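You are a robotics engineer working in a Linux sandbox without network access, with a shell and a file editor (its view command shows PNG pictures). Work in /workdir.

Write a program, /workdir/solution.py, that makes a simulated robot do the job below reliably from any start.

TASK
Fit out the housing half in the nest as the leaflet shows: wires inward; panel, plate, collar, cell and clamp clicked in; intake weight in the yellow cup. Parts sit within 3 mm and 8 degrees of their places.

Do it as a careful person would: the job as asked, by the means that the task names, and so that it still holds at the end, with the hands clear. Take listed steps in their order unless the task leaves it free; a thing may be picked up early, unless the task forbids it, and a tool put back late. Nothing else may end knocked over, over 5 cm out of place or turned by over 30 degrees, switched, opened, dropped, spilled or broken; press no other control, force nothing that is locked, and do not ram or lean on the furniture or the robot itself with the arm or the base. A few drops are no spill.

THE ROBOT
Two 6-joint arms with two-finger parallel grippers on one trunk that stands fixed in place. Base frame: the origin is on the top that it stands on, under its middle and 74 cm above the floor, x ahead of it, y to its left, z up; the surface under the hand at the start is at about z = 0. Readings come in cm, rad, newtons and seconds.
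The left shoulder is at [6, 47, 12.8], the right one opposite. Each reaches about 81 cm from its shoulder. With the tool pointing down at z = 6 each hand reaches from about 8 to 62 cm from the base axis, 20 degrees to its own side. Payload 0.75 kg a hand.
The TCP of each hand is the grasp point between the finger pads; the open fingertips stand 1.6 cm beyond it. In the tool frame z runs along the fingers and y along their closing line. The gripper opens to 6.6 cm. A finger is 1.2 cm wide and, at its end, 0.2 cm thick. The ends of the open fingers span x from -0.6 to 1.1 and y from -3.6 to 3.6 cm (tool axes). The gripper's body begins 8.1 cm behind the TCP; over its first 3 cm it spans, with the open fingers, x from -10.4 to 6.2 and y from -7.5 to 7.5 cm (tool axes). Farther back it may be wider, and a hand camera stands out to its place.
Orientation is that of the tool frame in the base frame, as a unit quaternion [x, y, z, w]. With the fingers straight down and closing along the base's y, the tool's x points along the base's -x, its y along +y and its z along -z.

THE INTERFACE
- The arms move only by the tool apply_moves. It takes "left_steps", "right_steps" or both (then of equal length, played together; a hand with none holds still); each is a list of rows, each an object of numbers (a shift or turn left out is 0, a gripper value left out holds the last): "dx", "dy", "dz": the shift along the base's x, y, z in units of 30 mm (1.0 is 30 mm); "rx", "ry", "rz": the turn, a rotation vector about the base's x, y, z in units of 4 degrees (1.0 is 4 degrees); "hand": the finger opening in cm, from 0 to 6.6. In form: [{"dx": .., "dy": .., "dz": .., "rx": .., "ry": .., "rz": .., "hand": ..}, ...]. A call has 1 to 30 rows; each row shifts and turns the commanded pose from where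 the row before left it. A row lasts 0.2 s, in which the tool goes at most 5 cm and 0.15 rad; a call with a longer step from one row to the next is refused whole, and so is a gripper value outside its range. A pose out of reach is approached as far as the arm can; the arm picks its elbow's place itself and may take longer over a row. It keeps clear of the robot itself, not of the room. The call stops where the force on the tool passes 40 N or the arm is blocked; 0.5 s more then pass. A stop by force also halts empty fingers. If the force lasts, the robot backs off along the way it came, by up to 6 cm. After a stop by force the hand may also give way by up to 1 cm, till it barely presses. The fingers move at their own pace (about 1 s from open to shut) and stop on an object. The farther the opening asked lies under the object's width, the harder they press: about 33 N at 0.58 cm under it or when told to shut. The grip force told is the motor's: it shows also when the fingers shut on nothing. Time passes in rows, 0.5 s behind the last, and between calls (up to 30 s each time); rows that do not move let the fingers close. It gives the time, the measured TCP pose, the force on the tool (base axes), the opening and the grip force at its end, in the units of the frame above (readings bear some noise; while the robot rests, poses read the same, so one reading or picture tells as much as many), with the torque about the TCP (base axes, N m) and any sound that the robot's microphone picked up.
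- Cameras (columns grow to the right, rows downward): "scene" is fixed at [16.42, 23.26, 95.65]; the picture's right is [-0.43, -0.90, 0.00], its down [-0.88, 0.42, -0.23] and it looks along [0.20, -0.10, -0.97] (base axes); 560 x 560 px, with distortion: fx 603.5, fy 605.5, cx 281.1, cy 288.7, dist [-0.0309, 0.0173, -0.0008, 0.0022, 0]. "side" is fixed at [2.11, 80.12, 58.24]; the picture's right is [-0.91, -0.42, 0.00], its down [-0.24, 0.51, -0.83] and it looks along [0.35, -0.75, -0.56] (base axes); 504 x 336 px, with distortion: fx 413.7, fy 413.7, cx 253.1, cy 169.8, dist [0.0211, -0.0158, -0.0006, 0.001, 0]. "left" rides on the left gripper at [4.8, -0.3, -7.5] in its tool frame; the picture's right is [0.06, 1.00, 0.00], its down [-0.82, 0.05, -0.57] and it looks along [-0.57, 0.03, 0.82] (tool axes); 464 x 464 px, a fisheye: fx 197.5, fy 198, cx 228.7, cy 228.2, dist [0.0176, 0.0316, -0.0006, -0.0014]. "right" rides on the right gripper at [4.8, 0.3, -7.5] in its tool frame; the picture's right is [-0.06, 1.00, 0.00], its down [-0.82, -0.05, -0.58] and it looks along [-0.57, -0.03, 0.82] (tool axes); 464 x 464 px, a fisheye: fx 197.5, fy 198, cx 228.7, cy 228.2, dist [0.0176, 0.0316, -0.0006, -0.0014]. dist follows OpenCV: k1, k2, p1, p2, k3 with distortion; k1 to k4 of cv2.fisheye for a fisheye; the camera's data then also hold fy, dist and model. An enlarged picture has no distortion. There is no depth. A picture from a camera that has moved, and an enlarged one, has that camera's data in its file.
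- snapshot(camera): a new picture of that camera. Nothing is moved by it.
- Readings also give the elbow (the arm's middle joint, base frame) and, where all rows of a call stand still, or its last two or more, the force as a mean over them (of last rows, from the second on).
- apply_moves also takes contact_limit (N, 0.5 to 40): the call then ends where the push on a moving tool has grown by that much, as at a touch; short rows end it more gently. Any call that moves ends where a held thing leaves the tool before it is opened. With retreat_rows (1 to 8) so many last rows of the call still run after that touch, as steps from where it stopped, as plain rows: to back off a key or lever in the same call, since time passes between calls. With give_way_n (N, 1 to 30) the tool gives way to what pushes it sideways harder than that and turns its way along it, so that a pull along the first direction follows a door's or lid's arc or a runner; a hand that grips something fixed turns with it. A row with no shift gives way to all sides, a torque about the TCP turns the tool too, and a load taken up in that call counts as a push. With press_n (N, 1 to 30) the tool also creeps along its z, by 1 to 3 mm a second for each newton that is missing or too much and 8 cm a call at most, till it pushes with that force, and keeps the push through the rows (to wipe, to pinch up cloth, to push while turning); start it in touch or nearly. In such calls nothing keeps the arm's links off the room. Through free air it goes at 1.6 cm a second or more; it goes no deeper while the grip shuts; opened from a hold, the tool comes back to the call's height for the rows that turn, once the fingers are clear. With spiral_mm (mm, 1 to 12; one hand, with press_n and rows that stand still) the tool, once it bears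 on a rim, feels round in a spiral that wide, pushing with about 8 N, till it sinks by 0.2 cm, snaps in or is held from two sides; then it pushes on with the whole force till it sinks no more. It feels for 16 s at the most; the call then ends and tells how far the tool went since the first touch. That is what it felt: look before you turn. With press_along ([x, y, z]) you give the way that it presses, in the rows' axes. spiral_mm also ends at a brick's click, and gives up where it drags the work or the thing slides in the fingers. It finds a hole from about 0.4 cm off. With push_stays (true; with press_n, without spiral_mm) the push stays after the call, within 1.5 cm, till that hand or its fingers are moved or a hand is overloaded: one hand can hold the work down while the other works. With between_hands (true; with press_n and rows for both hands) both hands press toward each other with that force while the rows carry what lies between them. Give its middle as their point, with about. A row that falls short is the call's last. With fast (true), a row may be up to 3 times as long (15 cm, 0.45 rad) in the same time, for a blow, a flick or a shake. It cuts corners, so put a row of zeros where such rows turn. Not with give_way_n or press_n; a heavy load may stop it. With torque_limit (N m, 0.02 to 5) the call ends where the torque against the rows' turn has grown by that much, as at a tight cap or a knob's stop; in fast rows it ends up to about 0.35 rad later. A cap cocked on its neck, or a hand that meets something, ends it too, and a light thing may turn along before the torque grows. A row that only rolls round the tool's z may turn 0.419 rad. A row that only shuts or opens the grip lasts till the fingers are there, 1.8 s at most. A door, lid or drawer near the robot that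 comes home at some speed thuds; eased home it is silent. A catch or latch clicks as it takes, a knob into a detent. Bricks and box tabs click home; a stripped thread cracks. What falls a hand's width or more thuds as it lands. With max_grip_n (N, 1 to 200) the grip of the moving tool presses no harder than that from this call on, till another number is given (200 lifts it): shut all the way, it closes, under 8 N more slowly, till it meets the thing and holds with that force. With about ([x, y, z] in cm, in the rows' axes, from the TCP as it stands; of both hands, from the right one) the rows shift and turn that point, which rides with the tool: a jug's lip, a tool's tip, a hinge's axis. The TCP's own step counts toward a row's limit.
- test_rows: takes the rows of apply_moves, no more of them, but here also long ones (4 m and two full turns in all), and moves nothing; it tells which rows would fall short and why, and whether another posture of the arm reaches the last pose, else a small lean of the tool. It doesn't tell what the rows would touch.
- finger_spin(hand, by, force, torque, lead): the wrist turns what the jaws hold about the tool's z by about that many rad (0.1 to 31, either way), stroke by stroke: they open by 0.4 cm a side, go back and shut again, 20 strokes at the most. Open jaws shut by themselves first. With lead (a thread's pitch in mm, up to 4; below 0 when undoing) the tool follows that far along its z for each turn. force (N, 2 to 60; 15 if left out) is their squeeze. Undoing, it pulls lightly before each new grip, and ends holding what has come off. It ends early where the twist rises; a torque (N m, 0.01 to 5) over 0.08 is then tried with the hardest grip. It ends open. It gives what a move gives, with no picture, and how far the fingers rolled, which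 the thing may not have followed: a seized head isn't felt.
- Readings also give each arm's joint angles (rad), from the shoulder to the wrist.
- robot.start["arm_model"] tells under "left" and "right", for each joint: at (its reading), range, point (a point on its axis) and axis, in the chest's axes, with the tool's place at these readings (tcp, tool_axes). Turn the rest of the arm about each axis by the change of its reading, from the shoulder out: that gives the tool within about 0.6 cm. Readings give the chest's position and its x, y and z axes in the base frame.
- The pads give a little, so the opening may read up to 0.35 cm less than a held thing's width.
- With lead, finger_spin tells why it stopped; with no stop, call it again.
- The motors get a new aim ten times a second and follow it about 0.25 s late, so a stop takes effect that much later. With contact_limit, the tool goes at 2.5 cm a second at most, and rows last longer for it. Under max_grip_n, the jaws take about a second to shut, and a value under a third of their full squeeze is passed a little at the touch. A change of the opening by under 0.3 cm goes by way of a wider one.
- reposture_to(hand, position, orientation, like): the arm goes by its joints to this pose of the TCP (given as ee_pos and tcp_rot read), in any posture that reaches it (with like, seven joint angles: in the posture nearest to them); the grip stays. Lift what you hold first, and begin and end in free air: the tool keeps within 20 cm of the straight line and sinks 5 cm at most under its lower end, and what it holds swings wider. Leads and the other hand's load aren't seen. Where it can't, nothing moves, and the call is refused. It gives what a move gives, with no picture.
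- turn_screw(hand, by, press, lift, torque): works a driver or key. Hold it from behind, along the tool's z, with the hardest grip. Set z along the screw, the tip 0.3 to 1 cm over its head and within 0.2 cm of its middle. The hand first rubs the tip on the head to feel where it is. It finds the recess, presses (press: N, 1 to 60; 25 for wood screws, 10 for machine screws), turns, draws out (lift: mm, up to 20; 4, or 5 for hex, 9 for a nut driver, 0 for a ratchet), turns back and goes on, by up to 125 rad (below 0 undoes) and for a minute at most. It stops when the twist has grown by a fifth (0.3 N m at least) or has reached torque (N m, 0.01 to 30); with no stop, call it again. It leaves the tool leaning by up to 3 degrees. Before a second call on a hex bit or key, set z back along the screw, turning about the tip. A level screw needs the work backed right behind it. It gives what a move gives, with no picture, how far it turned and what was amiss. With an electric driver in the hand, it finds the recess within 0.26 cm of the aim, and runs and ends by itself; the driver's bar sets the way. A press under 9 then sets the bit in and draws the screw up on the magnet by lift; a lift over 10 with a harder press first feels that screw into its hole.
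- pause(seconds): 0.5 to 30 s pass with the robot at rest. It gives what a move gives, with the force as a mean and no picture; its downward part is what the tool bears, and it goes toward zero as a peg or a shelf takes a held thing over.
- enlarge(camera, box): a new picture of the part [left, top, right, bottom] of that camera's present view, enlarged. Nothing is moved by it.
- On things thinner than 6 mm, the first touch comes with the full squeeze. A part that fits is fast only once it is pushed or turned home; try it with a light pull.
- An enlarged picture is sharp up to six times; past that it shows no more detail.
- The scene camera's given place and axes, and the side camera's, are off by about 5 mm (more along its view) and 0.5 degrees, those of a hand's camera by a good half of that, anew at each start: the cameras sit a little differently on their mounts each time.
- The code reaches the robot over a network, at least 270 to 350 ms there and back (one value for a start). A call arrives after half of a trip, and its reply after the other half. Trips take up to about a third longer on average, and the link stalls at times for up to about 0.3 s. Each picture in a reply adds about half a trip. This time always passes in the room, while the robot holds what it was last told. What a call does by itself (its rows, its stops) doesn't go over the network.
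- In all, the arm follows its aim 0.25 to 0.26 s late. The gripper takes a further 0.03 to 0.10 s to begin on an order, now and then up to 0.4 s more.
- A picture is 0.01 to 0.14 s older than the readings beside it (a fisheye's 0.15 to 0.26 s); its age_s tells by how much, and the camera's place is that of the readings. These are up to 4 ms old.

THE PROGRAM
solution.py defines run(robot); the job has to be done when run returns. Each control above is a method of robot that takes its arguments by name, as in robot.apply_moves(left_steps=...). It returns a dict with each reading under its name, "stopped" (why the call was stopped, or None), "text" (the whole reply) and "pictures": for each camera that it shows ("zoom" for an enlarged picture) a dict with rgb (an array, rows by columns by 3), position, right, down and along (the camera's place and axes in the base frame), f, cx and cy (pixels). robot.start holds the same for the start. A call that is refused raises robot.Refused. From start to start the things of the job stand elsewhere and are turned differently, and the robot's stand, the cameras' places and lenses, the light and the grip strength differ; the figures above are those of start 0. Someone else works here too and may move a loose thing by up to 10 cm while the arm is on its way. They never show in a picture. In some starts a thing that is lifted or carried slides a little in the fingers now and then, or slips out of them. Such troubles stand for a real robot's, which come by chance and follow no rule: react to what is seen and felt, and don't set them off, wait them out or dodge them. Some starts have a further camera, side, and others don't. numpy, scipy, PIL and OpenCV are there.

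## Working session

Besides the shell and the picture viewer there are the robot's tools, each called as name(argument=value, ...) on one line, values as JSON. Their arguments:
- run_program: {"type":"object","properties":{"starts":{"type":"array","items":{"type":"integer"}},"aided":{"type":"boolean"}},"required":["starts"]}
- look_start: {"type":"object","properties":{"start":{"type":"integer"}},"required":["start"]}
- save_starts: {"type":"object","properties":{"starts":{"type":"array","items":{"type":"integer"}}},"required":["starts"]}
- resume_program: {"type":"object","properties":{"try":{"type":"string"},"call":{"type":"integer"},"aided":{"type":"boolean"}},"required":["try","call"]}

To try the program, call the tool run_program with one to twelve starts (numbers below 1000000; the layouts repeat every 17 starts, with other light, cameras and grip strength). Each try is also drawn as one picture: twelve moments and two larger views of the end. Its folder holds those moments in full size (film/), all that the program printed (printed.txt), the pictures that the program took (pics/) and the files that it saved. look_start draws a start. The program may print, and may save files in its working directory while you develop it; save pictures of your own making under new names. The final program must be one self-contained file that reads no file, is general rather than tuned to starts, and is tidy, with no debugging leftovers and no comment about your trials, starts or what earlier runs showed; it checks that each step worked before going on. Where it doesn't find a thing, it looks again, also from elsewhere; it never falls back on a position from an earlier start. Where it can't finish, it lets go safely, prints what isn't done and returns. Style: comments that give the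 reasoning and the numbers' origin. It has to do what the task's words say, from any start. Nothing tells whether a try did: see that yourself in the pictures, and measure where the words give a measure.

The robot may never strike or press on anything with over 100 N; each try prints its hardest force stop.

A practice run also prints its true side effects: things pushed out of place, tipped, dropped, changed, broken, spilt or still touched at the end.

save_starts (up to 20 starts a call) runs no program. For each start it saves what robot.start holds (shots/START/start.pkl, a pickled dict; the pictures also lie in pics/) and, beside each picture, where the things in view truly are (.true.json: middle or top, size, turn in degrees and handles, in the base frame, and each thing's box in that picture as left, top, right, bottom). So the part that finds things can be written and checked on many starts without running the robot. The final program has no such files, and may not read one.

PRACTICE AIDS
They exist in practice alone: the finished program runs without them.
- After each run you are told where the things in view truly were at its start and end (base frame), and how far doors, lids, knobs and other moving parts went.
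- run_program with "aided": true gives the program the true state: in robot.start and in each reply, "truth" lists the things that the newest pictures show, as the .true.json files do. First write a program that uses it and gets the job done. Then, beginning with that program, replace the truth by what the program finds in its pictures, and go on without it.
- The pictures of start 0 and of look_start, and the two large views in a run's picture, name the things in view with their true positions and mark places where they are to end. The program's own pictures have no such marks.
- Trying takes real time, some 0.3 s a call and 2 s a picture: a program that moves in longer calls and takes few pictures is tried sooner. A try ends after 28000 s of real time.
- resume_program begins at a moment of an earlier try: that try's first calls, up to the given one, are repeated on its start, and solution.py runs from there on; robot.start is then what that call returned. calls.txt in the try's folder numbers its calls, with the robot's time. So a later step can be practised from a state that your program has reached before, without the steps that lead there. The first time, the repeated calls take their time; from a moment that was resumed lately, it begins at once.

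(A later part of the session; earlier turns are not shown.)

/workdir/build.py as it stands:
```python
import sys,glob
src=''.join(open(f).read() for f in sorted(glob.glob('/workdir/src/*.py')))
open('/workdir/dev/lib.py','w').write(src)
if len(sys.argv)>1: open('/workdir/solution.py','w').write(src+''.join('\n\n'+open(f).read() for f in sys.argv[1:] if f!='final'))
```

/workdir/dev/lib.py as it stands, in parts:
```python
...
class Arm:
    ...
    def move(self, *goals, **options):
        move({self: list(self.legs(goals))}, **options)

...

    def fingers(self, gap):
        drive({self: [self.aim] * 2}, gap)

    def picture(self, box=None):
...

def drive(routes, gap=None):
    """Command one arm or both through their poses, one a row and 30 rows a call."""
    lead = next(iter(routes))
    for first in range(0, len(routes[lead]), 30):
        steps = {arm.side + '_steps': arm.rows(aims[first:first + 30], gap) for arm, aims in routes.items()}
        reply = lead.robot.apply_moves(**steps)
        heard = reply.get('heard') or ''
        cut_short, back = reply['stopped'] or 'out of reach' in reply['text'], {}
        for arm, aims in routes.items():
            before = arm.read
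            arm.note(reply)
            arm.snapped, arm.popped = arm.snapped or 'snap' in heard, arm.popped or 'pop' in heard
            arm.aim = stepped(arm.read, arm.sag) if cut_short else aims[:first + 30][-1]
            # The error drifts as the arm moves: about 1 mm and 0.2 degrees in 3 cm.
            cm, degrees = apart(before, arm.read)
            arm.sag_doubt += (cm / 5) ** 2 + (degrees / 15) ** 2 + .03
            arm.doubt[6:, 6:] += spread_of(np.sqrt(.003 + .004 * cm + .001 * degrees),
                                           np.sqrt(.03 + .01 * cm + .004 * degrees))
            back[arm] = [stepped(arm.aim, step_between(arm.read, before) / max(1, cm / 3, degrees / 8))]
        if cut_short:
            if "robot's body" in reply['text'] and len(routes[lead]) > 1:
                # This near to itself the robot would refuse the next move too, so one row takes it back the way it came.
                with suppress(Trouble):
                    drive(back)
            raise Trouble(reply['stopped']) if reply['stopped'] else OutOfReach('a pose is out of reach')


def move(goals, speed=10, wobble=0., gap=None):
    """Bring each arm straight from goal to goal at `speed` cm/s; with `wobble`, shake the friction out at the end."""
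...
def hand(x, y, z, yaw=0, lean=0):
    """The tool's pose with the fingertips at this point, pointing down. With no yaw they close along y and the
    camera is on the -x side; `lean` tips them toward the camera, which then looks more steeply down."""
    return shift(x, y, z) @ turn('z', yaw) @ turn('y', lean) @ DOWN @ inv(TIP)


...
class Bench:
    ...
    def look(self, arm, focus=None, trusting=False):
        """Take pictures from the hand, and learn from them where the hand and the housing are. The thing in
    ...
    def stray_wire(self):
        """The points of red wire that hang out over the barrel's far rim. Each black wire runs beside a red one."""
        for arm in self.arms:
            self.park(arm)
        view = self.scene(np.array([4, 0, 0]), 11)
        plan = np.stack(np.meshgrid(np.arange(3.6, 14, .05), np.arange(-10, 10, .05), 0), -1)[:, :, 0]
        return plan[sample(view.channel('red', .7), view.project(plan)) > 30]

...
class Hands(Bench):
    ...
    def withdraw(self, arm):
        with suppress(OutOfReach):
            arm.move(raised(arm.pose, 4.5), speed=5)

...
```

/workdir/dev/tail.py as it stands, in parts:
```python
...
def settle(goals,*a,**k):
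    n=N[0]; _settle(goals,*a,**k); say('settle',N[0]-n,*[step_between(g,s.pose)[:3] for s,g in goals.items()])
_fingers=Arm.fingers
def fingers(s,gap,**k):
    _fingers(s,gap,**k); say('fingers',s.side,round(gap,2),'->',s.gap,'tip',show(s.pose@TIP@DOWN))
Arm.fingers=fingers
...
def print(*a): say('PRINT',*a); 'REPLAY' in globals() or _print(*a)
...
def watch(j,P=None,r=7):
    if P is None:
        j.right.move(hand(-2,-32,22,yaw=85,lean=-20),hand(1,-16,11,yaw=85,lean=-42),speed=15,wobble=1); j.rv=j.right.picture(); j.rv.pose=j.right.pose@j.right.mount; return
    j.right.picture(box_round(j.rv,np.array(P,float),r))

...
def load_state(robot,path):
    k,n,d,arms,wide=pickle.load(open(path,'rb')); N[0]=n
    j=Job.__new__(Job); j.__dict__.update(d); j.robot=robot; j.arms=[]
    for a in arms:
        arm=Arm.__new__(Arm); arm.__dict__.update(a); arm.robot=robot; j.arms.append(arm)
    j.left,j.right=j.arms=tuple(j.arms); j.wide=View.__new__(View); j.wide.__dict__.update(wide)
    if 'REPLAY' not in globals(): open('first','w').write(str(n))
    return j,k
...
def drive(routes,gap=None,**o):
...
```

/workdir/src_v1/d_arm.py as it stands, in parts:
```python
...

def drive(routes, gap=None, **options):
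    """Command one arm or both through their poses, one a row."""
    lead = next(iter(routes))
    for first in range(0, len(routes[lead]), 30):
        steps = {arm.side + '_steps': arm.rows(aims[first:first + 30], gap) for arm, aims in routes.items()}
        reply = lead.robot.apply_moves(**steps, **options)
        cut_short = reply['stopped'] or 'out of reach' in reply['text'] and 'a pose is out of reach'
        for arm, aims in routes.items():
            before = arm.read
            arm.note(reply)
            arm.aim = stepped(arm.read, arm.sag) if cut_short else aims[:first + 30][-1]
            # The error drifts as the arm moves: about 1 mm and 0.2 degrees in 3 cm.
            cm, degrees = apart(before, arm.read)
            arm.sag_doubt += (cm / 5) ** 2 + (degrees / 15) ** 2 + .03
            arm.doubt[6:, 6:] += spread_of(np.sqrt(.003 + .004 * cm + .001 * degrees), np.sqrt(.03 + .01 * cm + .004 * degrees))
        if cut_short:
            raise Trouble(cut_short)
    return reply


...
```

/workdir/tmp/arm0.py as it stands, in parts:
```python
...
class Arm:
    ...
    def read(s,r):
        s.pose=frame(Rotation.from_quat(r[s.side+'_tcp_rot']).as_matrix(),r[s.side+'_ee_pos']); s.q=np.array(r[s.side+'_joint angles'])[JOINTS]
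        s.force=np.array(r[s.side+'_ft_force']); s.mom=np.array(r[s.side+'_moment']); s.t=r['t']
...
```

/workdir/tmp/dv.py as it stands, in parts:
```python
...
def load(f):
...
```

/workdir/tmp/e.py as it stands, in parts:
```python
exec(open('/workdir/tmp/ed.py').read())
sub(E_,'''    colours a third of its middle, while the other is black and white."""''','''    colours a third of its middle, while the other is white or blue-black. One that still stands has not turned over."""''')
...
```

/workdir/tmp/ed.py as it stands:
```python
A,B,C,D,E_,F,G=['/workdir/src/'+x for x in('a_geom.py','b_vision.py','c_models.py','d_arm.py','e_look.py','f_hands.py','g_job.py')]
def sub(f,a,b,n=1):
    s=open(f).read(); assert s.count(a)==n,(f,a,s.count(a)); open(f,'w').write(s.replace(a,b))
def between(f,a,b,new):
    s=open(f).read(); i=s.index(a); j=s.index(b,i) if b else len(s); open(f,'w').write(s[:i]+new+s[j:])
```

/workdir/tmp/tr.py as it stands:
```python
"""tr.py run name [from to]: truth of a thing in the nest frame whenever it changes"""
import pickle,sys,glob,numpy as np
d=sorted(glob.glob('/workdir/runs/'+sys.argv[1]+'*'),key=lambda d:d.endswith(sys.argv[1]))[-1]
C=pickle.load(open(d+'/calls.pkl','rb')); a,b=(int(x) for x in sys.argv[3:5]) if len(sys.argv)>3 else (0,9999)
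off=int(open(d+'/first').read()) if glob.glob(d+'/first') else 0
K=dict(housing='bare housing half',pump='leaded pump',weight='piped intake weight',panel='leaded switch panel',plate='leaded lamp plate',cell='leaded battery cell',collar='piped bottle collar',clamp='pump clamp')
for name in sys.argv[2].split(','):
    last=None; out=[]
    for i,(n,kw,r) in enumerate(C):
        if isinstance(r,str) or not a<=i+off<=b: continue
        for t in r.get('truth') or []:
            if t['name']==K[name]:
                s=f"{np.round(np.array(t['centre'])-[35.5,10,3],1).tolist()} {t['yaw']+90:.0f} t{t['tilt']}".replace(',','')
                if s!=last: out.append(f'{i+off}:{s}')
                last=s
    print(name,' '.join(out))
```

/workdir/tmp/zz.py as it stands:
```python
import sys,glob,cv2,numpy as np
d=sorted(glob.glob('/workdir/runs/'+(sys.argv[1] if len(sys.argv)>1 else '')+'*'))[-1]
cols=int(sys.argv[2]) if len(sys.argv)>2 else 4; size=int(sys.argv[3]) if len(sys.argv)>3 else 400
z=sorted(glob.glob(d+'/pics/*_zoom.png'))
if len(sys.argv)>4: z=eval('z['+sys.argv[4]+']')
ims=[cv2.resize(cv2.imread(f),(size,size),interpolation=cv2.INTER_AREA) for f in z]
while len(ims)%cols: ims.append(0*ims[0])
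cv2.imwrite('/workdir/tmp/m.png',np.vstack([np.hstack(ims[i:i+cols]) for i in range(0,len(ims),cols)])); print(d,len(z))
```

View /workdir/tmp/m.png

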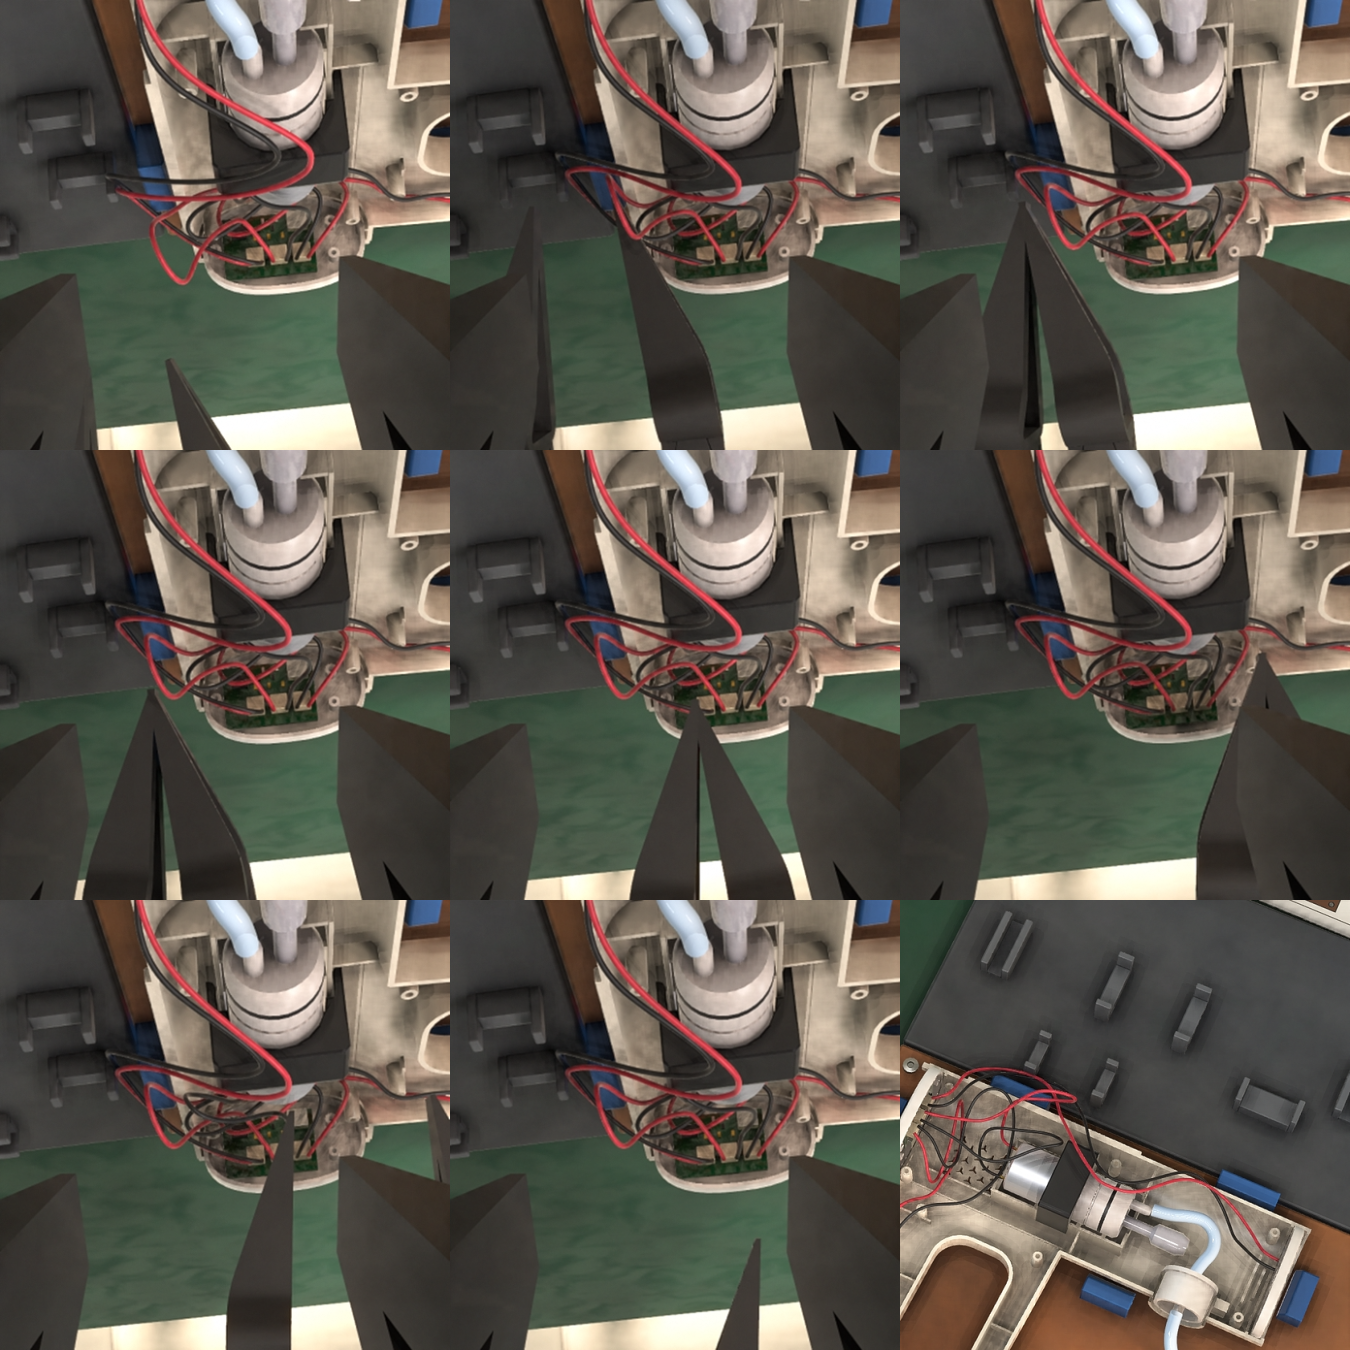

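```bash
cd /workdir && cat > tmp/main.py <<'E'
def main(robot):
    j,k=load_state(robot,'/workdir/runs/044_start223/state_177.pkl')
    a=j.left; watch(j)
    def at(x,y,z): return hand(x,y,z,90,20)
    def w(): watch(j,(2,1,1.5),8)
    a.move(at(6.6,3.75,6),at(6.6,3.75,3),gap=3.2,wobble=1.3); j.look(a)
    settle({a:at(6.6,3.75,-1.7)},.2,1); w(); a.fingers(0)
    for p in ((5.5,4,1.2),(1,5,1.7),(-3,5,.8)):
        a.move(at(*p),speed=4); w()
    a.fingers(3); j.withdraw(a); w()
    s=j.stray_wire(); print(len(s),s[s[:,0].argmax()]); watch(j)
    a.move(at(6,-2,5),gap=4.4,wobble=1.3)
    settle({a:at(6,-2,-1.75)},.25,1); w(); a.fingers(0)
    for p in ((4.5,-2,1.5),(1,-2,2),(-2.5,-2,1.2)):
        a.move(at(*p),speed=4); w()
    a.fingers(3); j.withdraw(a); w()
    s=j.stray_wire(); print(len(s))
E
python3 build.py dev/tail.py tmp/main.py
```

```text
(no output)
```

resume_program(try="044_start223", call=177, aided=true)

```text
start 223: the program ran to its end; ended at 577 s after 45 calls; force stops 0; side effects: none; picture: runs/052_start223/film.png
truly, at the start (base frame, cm): bare housing half middle [40.2, 36.0, 0.8], turned -92.0 degrees; leaded pump middle [46.7, 9.7, 3.0], turned -90.0 degrees; piped intake weight middle [40.7, -3.6, 1.7], turned 90.0 degrees; leaded switch panel middle [46.7, 19.4, 3.0], turned -90.0 degrees; leaded lamp plate middle [46.7, 0.5, 3.0], turned -90.0 degrees; leaded battery cell middle [41.7, 13.8, 2.5], turned -180.0 degrees; piped bottle collar middle [44.3, 4.2, 3.0], turned -90.0 degrees; pump clamp middle [25.4, 33.0, 1.3], turned -85.0 degrees; crank case middle [35.5, -13.5, 3.6], turned -90.0 degrees; large motor middle [44.0, -13.5, 3.2], turned -90.0 degrees; short intake tube middle [41.2, 1.4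, 2.0]; diaphragm holder middle [27.0, -16.5, 0.7], turned -90.0 degrees; wobble plate middle [37.0, -21.5, 0.9], turned -90.0 degrees; short feed tube middle [46.9, 5.0, 3.3]; black cell wire middle [43.6, 11.7, 1.7]; red cell wire middle [43.4, 12.2, 1.7]
truly, at the end (base frame, cm): bare housing half middle [29.6, 10.1, 2.0], turned -90.0 degrees; leaded pump middle [35.6, 9.8, 3.0], turned -90.0 degrees; piped intake weight middle [29.5, -3.6, 1.7], turned 89.0 degrees; leaded switch panel middle [35.6, 19.5, 3.0], turned -90.0 degrees; leaded lamp plate middle [35.6, 0.6, 3.0], turned -89.0 degrees; leaded battery cell middle [25.7, 18.3, 2.5], turned -89.0 degrees; piped bottle collar middle [33.2, 4.3, 3.0], turned -89.0 degrees; pump clamp middle [35.6, 11.4, 3.4], turned -90.0 degrees; diaphragm holder middle [27.0, -16.5, 0.7], turned -90.0 degrees; wobble plate middle [37.0, -21.5, 0.9], turned -90.0 degrees; crank case middle [35.5, -13.5, 3.6], turned -90.0 degrees; valve plate middle [44.5, -43.5, 0.6], turned -90.0 degrees; brass cam middle [45.0, -21.5, 0.6], turned -90.0 degrees; large motor middle [44.0, -13.5, 3.2], turned -90.0 degrees; pump head middle [44.5, -52.5, 1.2], turned -90.0 degrees; short intake tube middle [30.1, 1.5, 2.0]
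33 [3.7  6.85 0.  ]
64
```

```bash
cd /workdir; python3 tmp/zz.py 052 4 380
```

```text
/workdir/runs/052_start223 12
```

View /workdir/tmp/m.png

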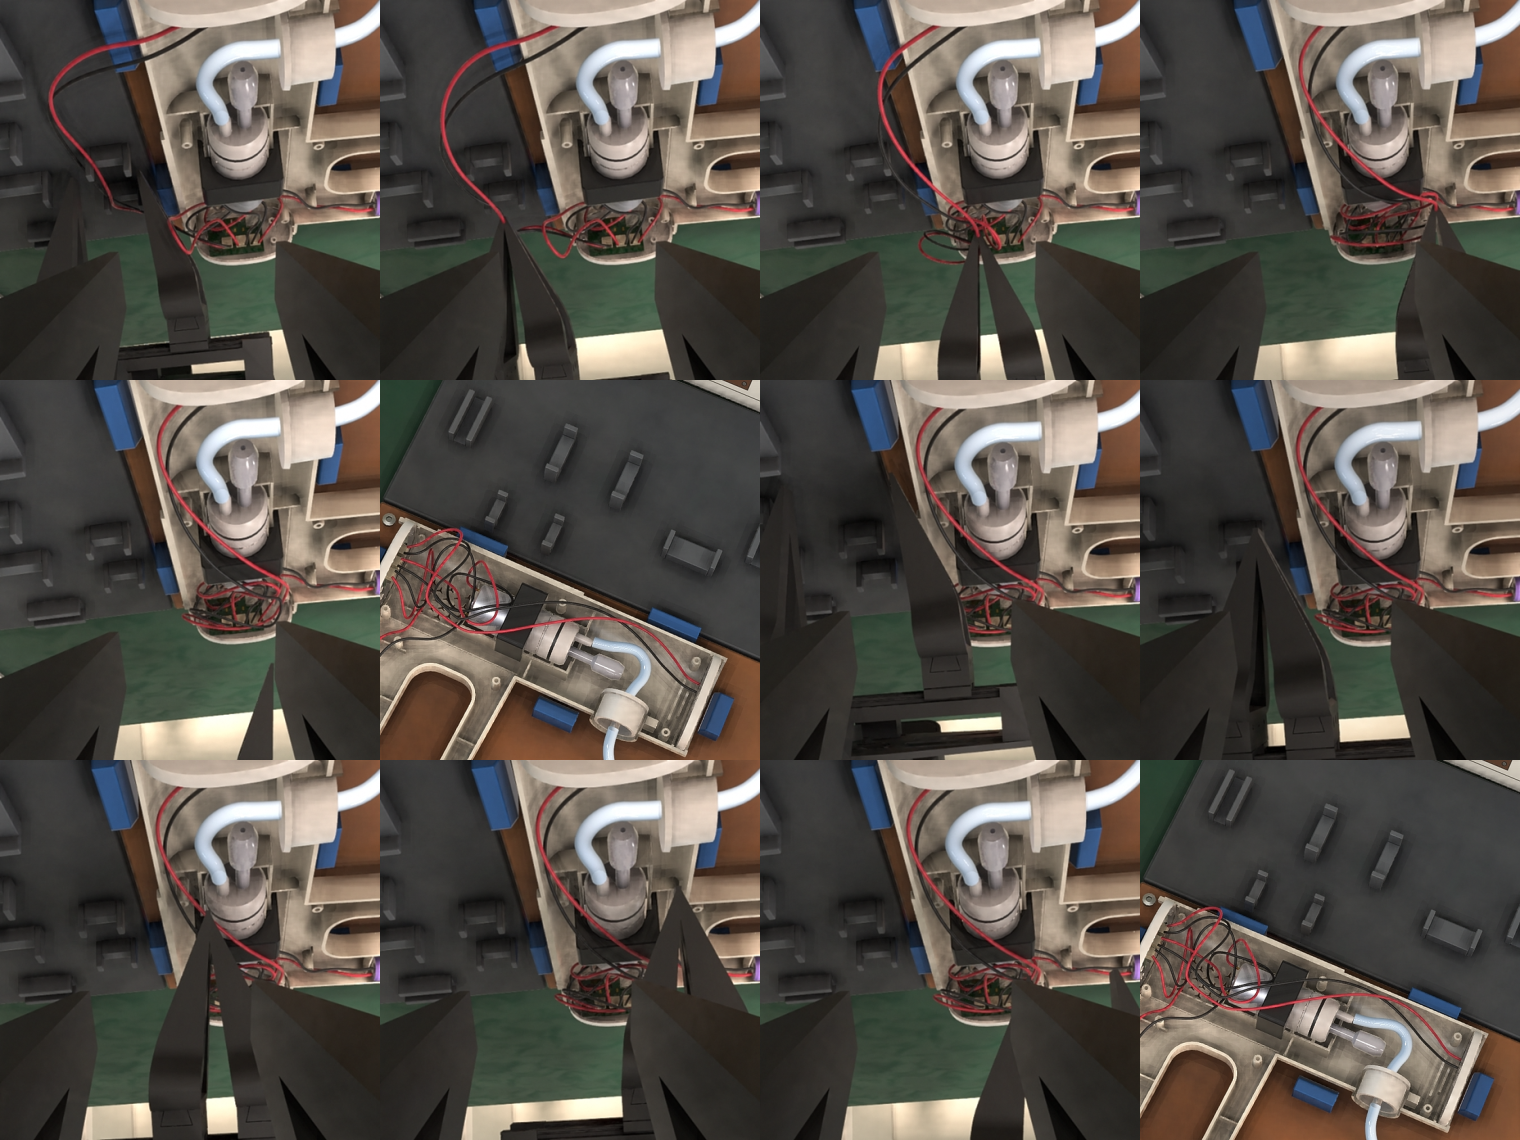

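```bash
cd /workdir && python3 - <<'E'
exec(open('/workdir/tmp/ed.py').read())
sub(D,'''    def fingers(self, gap):
        drive({self: [self.aim] * 2}, gap)
''','''    def fingers(self, gap, newtons=200):
        """Open or shut them, to squeeze no harder than this; 200 N stands for no limit."""
        drive({self: [self.aim] * 2}, gap, max_grip_n=newtons)
''')
sub(D,"def drive(routes, gap=None):","def drive(routes, gap=None, **options):")
sub(D,"apply_moves(**steps)","apply_moves(**steps, **options)")
E
cat > tmp/main.py <<'E'
def main(robot):
    j,k=load_state(robot,'/workdir/runs/044_start223/state_177.pkl')
    a=j.left; watch(j)
    def at(x,y,z): return hand(x,y,z,90,20)
    def w(): watch(j,(0,1,1.5),8)
    a.move(at(6.6,3.75,6),at(6.6,3.75,3),gap=3.2,wobble=1.3); j.look(a)
    settle({a:at(6.6,3.75,-1.7)},.2,1); a.fingers(0,2); a.fingers(0,2)
    for p in ((5.5,4,1.2),(1,5,1.7),(-3.5,4.2,.8),(-5,4,.8),(-6.5,4,.8),(-8,4,.8)):
        try: a.move(at(*p),speed=4)
        except Trouble as t: print(t)
        w()
    a.fingers(3); j.withdraw(a); w()
    s=j.stray_wire(); print(len(s))
E
python3 build.py dev/tail.py tmp/main.py
```

```text
(no output)
```

resume_program(try="044_start223", call=177, aided=true)

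```text
start 223: the program ran to its end; ended at 495 s after 8 calls; force stops 0; side effects: fit motor red is still touched; picture: runs/053_start223/film.png
truly, at the start (base frame, cm): bare housing half middle [40.2, 36.0, 0.8], turned -92.0 degrees; leaded pump middle [46.7, 9.7, 3.0], turned -90.0 degrees; piped intake weight middle [40.7, -3.6, 1.7], turned 90.0 degrees; leaded switch panel middle [46.7, 19.4, 3.0], turned -90.0 degrees; leaded lamp plate middle [46.7, 0.5, 3.0], turned -90.0 degrees; leaded battery cell middle [41.7, 13.8, 2.5], turned -180.0 degrees; piped bottle collar middle [44.3, 4.2, 3.0], turned -90.0 degrees; pump clamp middle [25.4, 33.0, 1.3], turned -85.0 degrees; crank case middle [35.5, -13.5, 3.6], turned -90.0 degrees; large motor middle [44.0, -13.5, 3.2], turned -90.0 degrees; short intake tube middle [41.2, 1.4, 2.0]; diaphragm holder middle [27.0, -16.5, 0.7], turned -90.0 degrees; wobble plate middle [37.0, -21.5, 0.9], turned -90.0 degrees; short feed tube middle [46.9, 5.0, 3.3]; black cell wire middle [43.6, 11.7, 1.7]; red cell wire middle [43.4, 12.2, 1.7]
truly, at the end (base frame, cm): bare housing half middle [29.5, 10.1, 2.0], turned -91.0 degrees; leaded pump middle [35.4, 9.8, 3.0], turned -90.0 degrees; piped intake weight middle [29.5, -3.6, 1.7], turned 91.0 degrees; leaded switch panel middle [35.5, 19.4, 3.0], turned -91.0 degrees; leaded lamp plate middle [35.3, 0.6, 3.0], turned -89.0 degrees; leaded battery cell middle [25.6, 18.4, 2.5], turned -90.0 degrees; piped bottle collar middle [32.9, 4.3, 3.0], turned -90.0 degrees; pump clamp middle [35.4, 11.4, 3.4], turned -90.0 degrees; red lamp wire middle [40.5, 10.7, 2.4]; black lamp wire middle [40.3, 10.4, 2.5]; red motor wire middle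 [37.7, 15.3, 4.1]; black motor wire middle [35.8, 15.1, 3.6]; black cell wire middle [34.3, 16.7, 3.0]; red cell wire middle [33.8, 17.8, 2.4]; short feed tube middle [35.6, 5.1, 3.3]; crank case middle [35.5, -13.5, 3.6], turned -90.0 degrees
tion.py", line 1950, in run
    try: main(rec)
         ~~~~^^^^^
  File "solution.py", line 2049, in main
    settle({a:at(6.6,3.75,-1.7)},.2,1); a.fingers(0,2); a.fingers(0,2)
                                        ~~~~~~~~~^^^^^
TypeError: fingers() takes 2 positional arguments but 3 were given
```

```bash
cd /workdir; python3 tmp/zz.py 053 4 380; ./LL 053 0 | tail; python3 tmp/tr.py 053 housing,plate,panel; python3 tmp/tr.py 052 housing,plate; python3 - <<'E'
import pickle
for i,(n,kw,r) in enumerate(pickle.load(open('/workdir/runs/053_start223/calls.pkl','rb'))):
    if n=='apply_moves' and 'left_steps' in kw: print(i+177,r['t'],r['left_finger_gap'],r['left_gripper_force'],r['left_ft_force'])
E
```

```text
185 settle 1 [0.04 0.11 -0.03]
185 Traceback (most recent call last):

housing 177:[-6.0 0.1 -1.0] -1 t0
plate 177:[-0.2 -9.4 0.0] 1 t0
panel 177:[0.0 9.4 0.0] -1 t0
housing 177:[-6.0 0.1 -1.0] -1 t0 206:[-6.1 0.2 -1.0] -1 t0 216:[-5.9 0.1 -1.0] 0 t0
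plate 177:[-0.2 -9.4 0.0] 1 t0 206:[-0.3 -9.5 0.0] 0 t0 216:[0.1 -9.4 0.0] 1 t0
181 477.1 3.16 0.1 [10.9, -10.9, -1.0]
182 483.9 3.16 0.0 [13.8, -9.5, -1.5]
183 487.5 3.16 0.1 [-4.9, 3.5, -1.8]
185 494.5 3.16 0.0 [3.4, -3.2, 0.6]Traceback (most recent call last):
  File "/workdir/tmp/zz.py", line 8, in <module>
    cv2.imwrite('/workdir/tmp/m.png',np.vstack([np.hstack(ims[i:i+cols]) for i in range(0,len(ims),cols)])); print(d,len(z))
                                     ~~~~~~~~~^^^^^^^^^^^^^^^^^^^^^^^^^^^^^^^^^^^^^^^^^^^^^^^^^^^^^^^^^^^^
    return _nx.concatenate(arrs, 0, dtype=dtype, casting=casting)
           ~~~~~~~~~~~~~~~^^^^^^^^^^^^^^^^^^^^^^^^^^^^^^^^^^^^^^^
ValueError: need at least one array to concatenate
```

View /workdir/tmp/m.png

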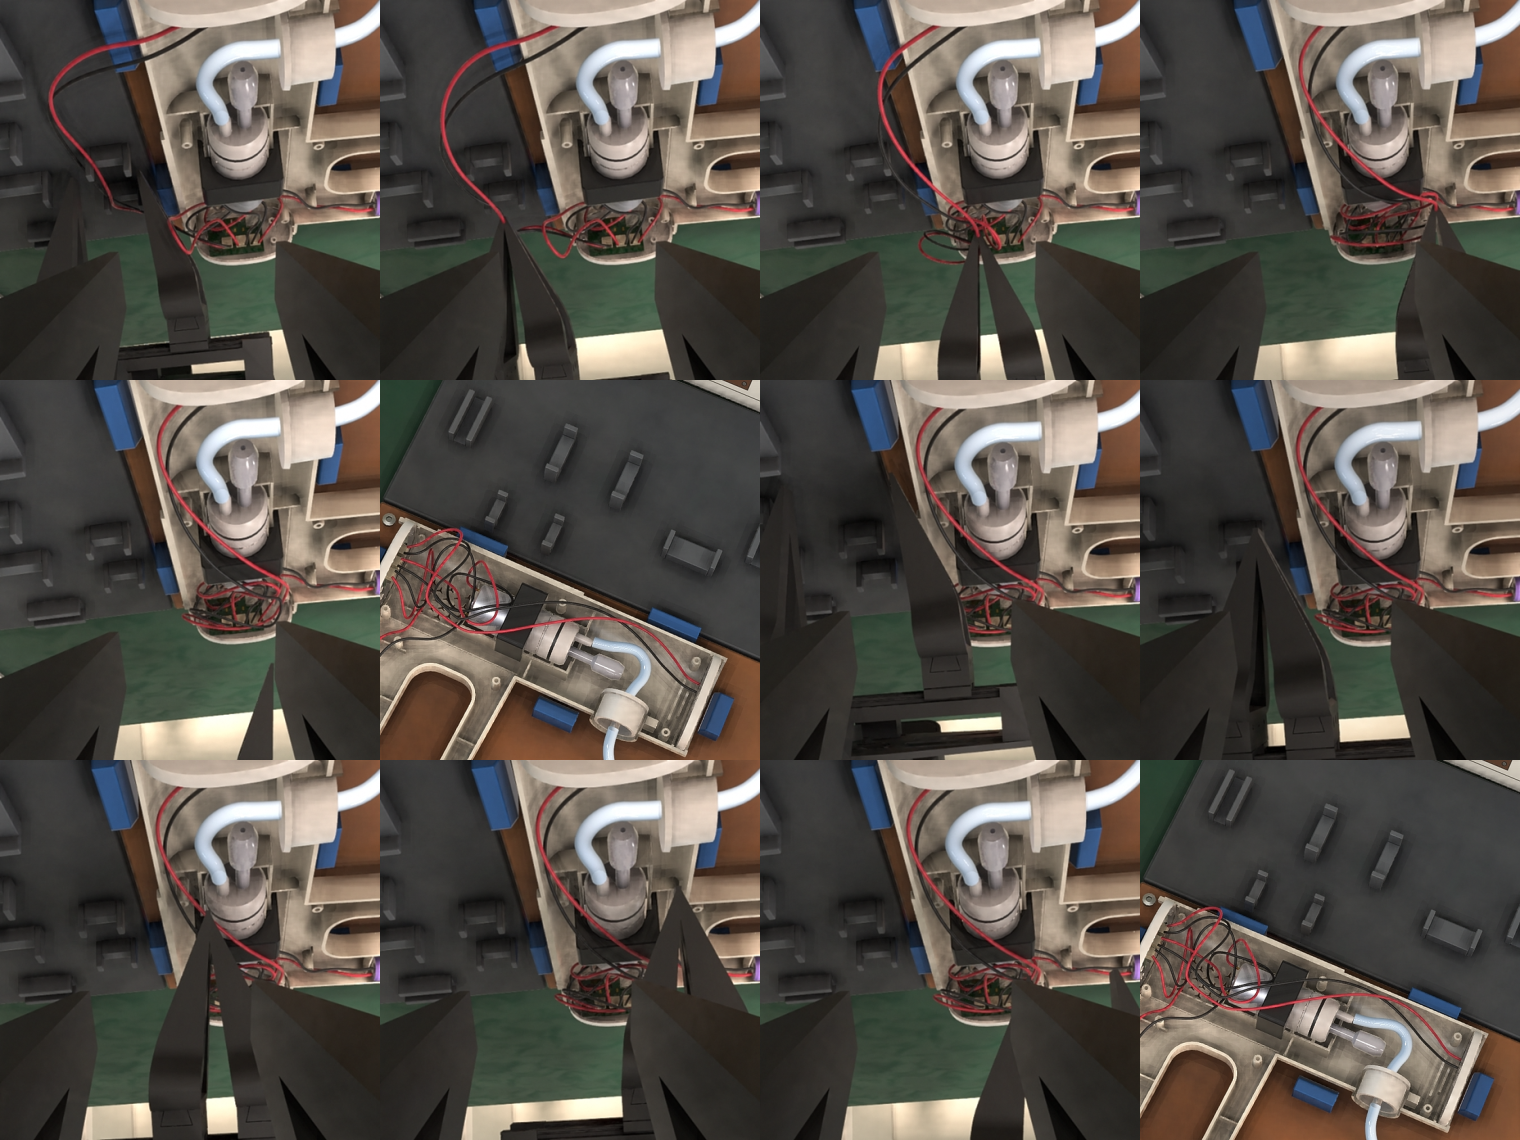

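```bash
cd /workdir && sed -i 's/def fingers(s,gap,\*\*k):/def fingers(s,gap,*a,**k):/; s/_fingers(s,gap,\*\*k)/_fingers(s,gap,*a,**k)/' dev/tail.py && python3 build.py dev/tail.py tmp/main.py
```

```text
(no output)
```

resume_program(try="044_start223", call=177, aided=true)

```text
start 223: the program ran to its end; ended at 532 s after 30 calls; force stops 0; side effects: none; picture: runs/054_start223/film.png
truly, at the start (base frame, cm): bare housing half middle [40.2, 36.0, 0.8], turned -92.0 degrees; leaded pump middle [46.7, 9.7, 3.0], turned -90.0 degrees; piped intake weight middle [40.7, -3.6, 1.7], turned 90.0 degrees; leaded switch panel middle [46.7, 19.4, 3.0], turned -90.0 degrees; leaded lamp plate middle [46.7, 0.5, 3.0], turned -90.0 degrees; leaded battery cell middle [41.7, 13.8, 2.5], turned -180.0 degrees; piped bottle collar middle [44.3, 4.2, 3.0], turned -90.0 degrees; pump clamp middle [25.4, 33.0, 1.3], turned -85.0 degrees; crank case middle [35.5, -13.5, 3.6], turned -90.0 degrees; large motor middle [44.0, -13.5, 3.2], turned -90.0 degrees; short intake tube middle [41.2, 1.4, 2.0]; diaphragm holder middle [27.0, -16.5, 0.7], turned -90.0 degrees; wobble plate middle [37.0, -21.5, 0.9], turned -90.0 degrees; short feed tube middle [46.9, 5.0, 3.3]; black cell wire middle [43.6, 11.7, 1.7]; red cell wire middle [43.4, 12.2, 1.7]
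truly, at the end (base frame, cm): bare housing half middle [29.4, 10.0, 2.0], turned -91.0 degrees; leaded pump middle [35.3, 9.7, 3.0], turned -91.0 degrees; piped intake weight middle [29.5, -3.7, 1.7], turned 92.0 degrees; leaded switch panel middle [35.5, 19.3, 3.0], turned -91.0 degrees; leaded lamp plate middle [35.3, 0.4, 3.0], turned -90.0 degrees; leaded battery cell middle [25.6, 18.3, 2.5], turned -90.0 degrees; piped bottle collar middle [32.9, 4.2, 3.0], turned -90.0 degrees; pump clamp middle [35.4, 11.2, 3.4], turned -90.0 degrees; diaphragm holder middle [27.0, -16.5, 0.7], turned -90.0 degrees; wobble plate middle [37.0, -21.5, 0.9], turned -90.0 degrees; crank case middle [35.5, -13.5, 3.6], turned -90.0 degrees; valve plate middle [44.5, -43.5, 0.6], turned -90.0 degrees; brass cam middle [45.0, -21.5, 0.6], turned -90.0 degrees; large motor middle [44.0, -13.5, 3.2], turned -90.0 degrees; pump head middle [44.5, -52.5, 1.2], turned -90.0 degrees; short intake tube middle [29.9, 1.4, 2.0]
0
```

```bash
cd /workdir; python3 tmp/zz.py 054 4 380; ./LL 054 0 | tail; python3 tmp/tr.py 054 housing,plate,panel; python3 - <<'E'
import pickle
for i,(n,kw,r) in enumerate(pickle.load(open('/workdir/runs/054_start223/calls.pkl','rb'))):
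    if n=='apply_moves' and 'left_steps' in kw: print(i+177,r['t'],r['left_finger_gap'],r['left_gripper_force'],r['left_ft_force'])
E
```

```text
/workdir/runs/054_start223 8
186 settle 2 [-0.06 0.14 0.05]
187 fingers left 0 -> 0.04 tip [6.51 3.85 -1.6 0.08 19.92 89.83]
188 fingers left 0 -> 0.04 tip [6.52 3.84 -1.59 0.08 19.92 89.83]
201 fingers left 3 -> 3.03 tip [-7.11 4.22 1.06 -0.44 19.77 90.38]
207 PRINT 0
housing 177:[-6.0 0.1 -1.0] -1 t0 193:[-6.1 0.0 -1.0] -1 t0
plate 177:[-0.2 -9.4 0.0] 1 t0 193:[-0.3 -9.6 0.0] 0 t0 195:[-0.2 -9.6 0.0] 0 t0 199:[-0.3 -9.6 0.0] 0 t0 201:[-0.2 -9.6 0.0] 0 t0
panel 177:[0.0 9.4 0.0] -1 t0 193:[0.0 9.3 0.0] -1 t0
181 477.1 3.16 0.1 [10.9, -10.9, -1.0]
182 483.9 3.16 0.0 [13.8, -9.5, -1.5]
183 487.5 3.16 0.1 [-4.9, 3.5, -1.8]
185 494.5 3.16 0.0 [8.9, -6.2, -0.9]
186 499.1 3.16 0.1 [-0.4, -0.2, -1.0]
187 502.0 0.04 16.9 [-3.2, 1.9, 0.1]
188 503.3 0.04 16.7 [-2.7, 2.6, -0.4]
189 504.9 0.04 16.5 [12.1, -8.2, -4.7]
191 507.5 0.04 16.9 [11.6, -8.8, -2.2]
193 510.0 0.04 16.8 [11.3, -7.5, -3.2]
195 511.7 0.04 16.9 [10.2, -9.2, -2.2]
197 513.5 0.04 17.4 [9.6, -9.4, -2.3]
199 515.2 0.04 17.1 [11.5, -8.1, -3.1]
201 518.0 3.03 0.1 [0.4, -1.6, -0.4]
202 519.8 3.03 0.1 [-1.0, -0.5, -9.0]
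204 522.0 3.03 0.0 [-1.1, -0.8, -8.4]
205 527.5 3.03 0.2 [-3.0, -4.6, -9.0]
```

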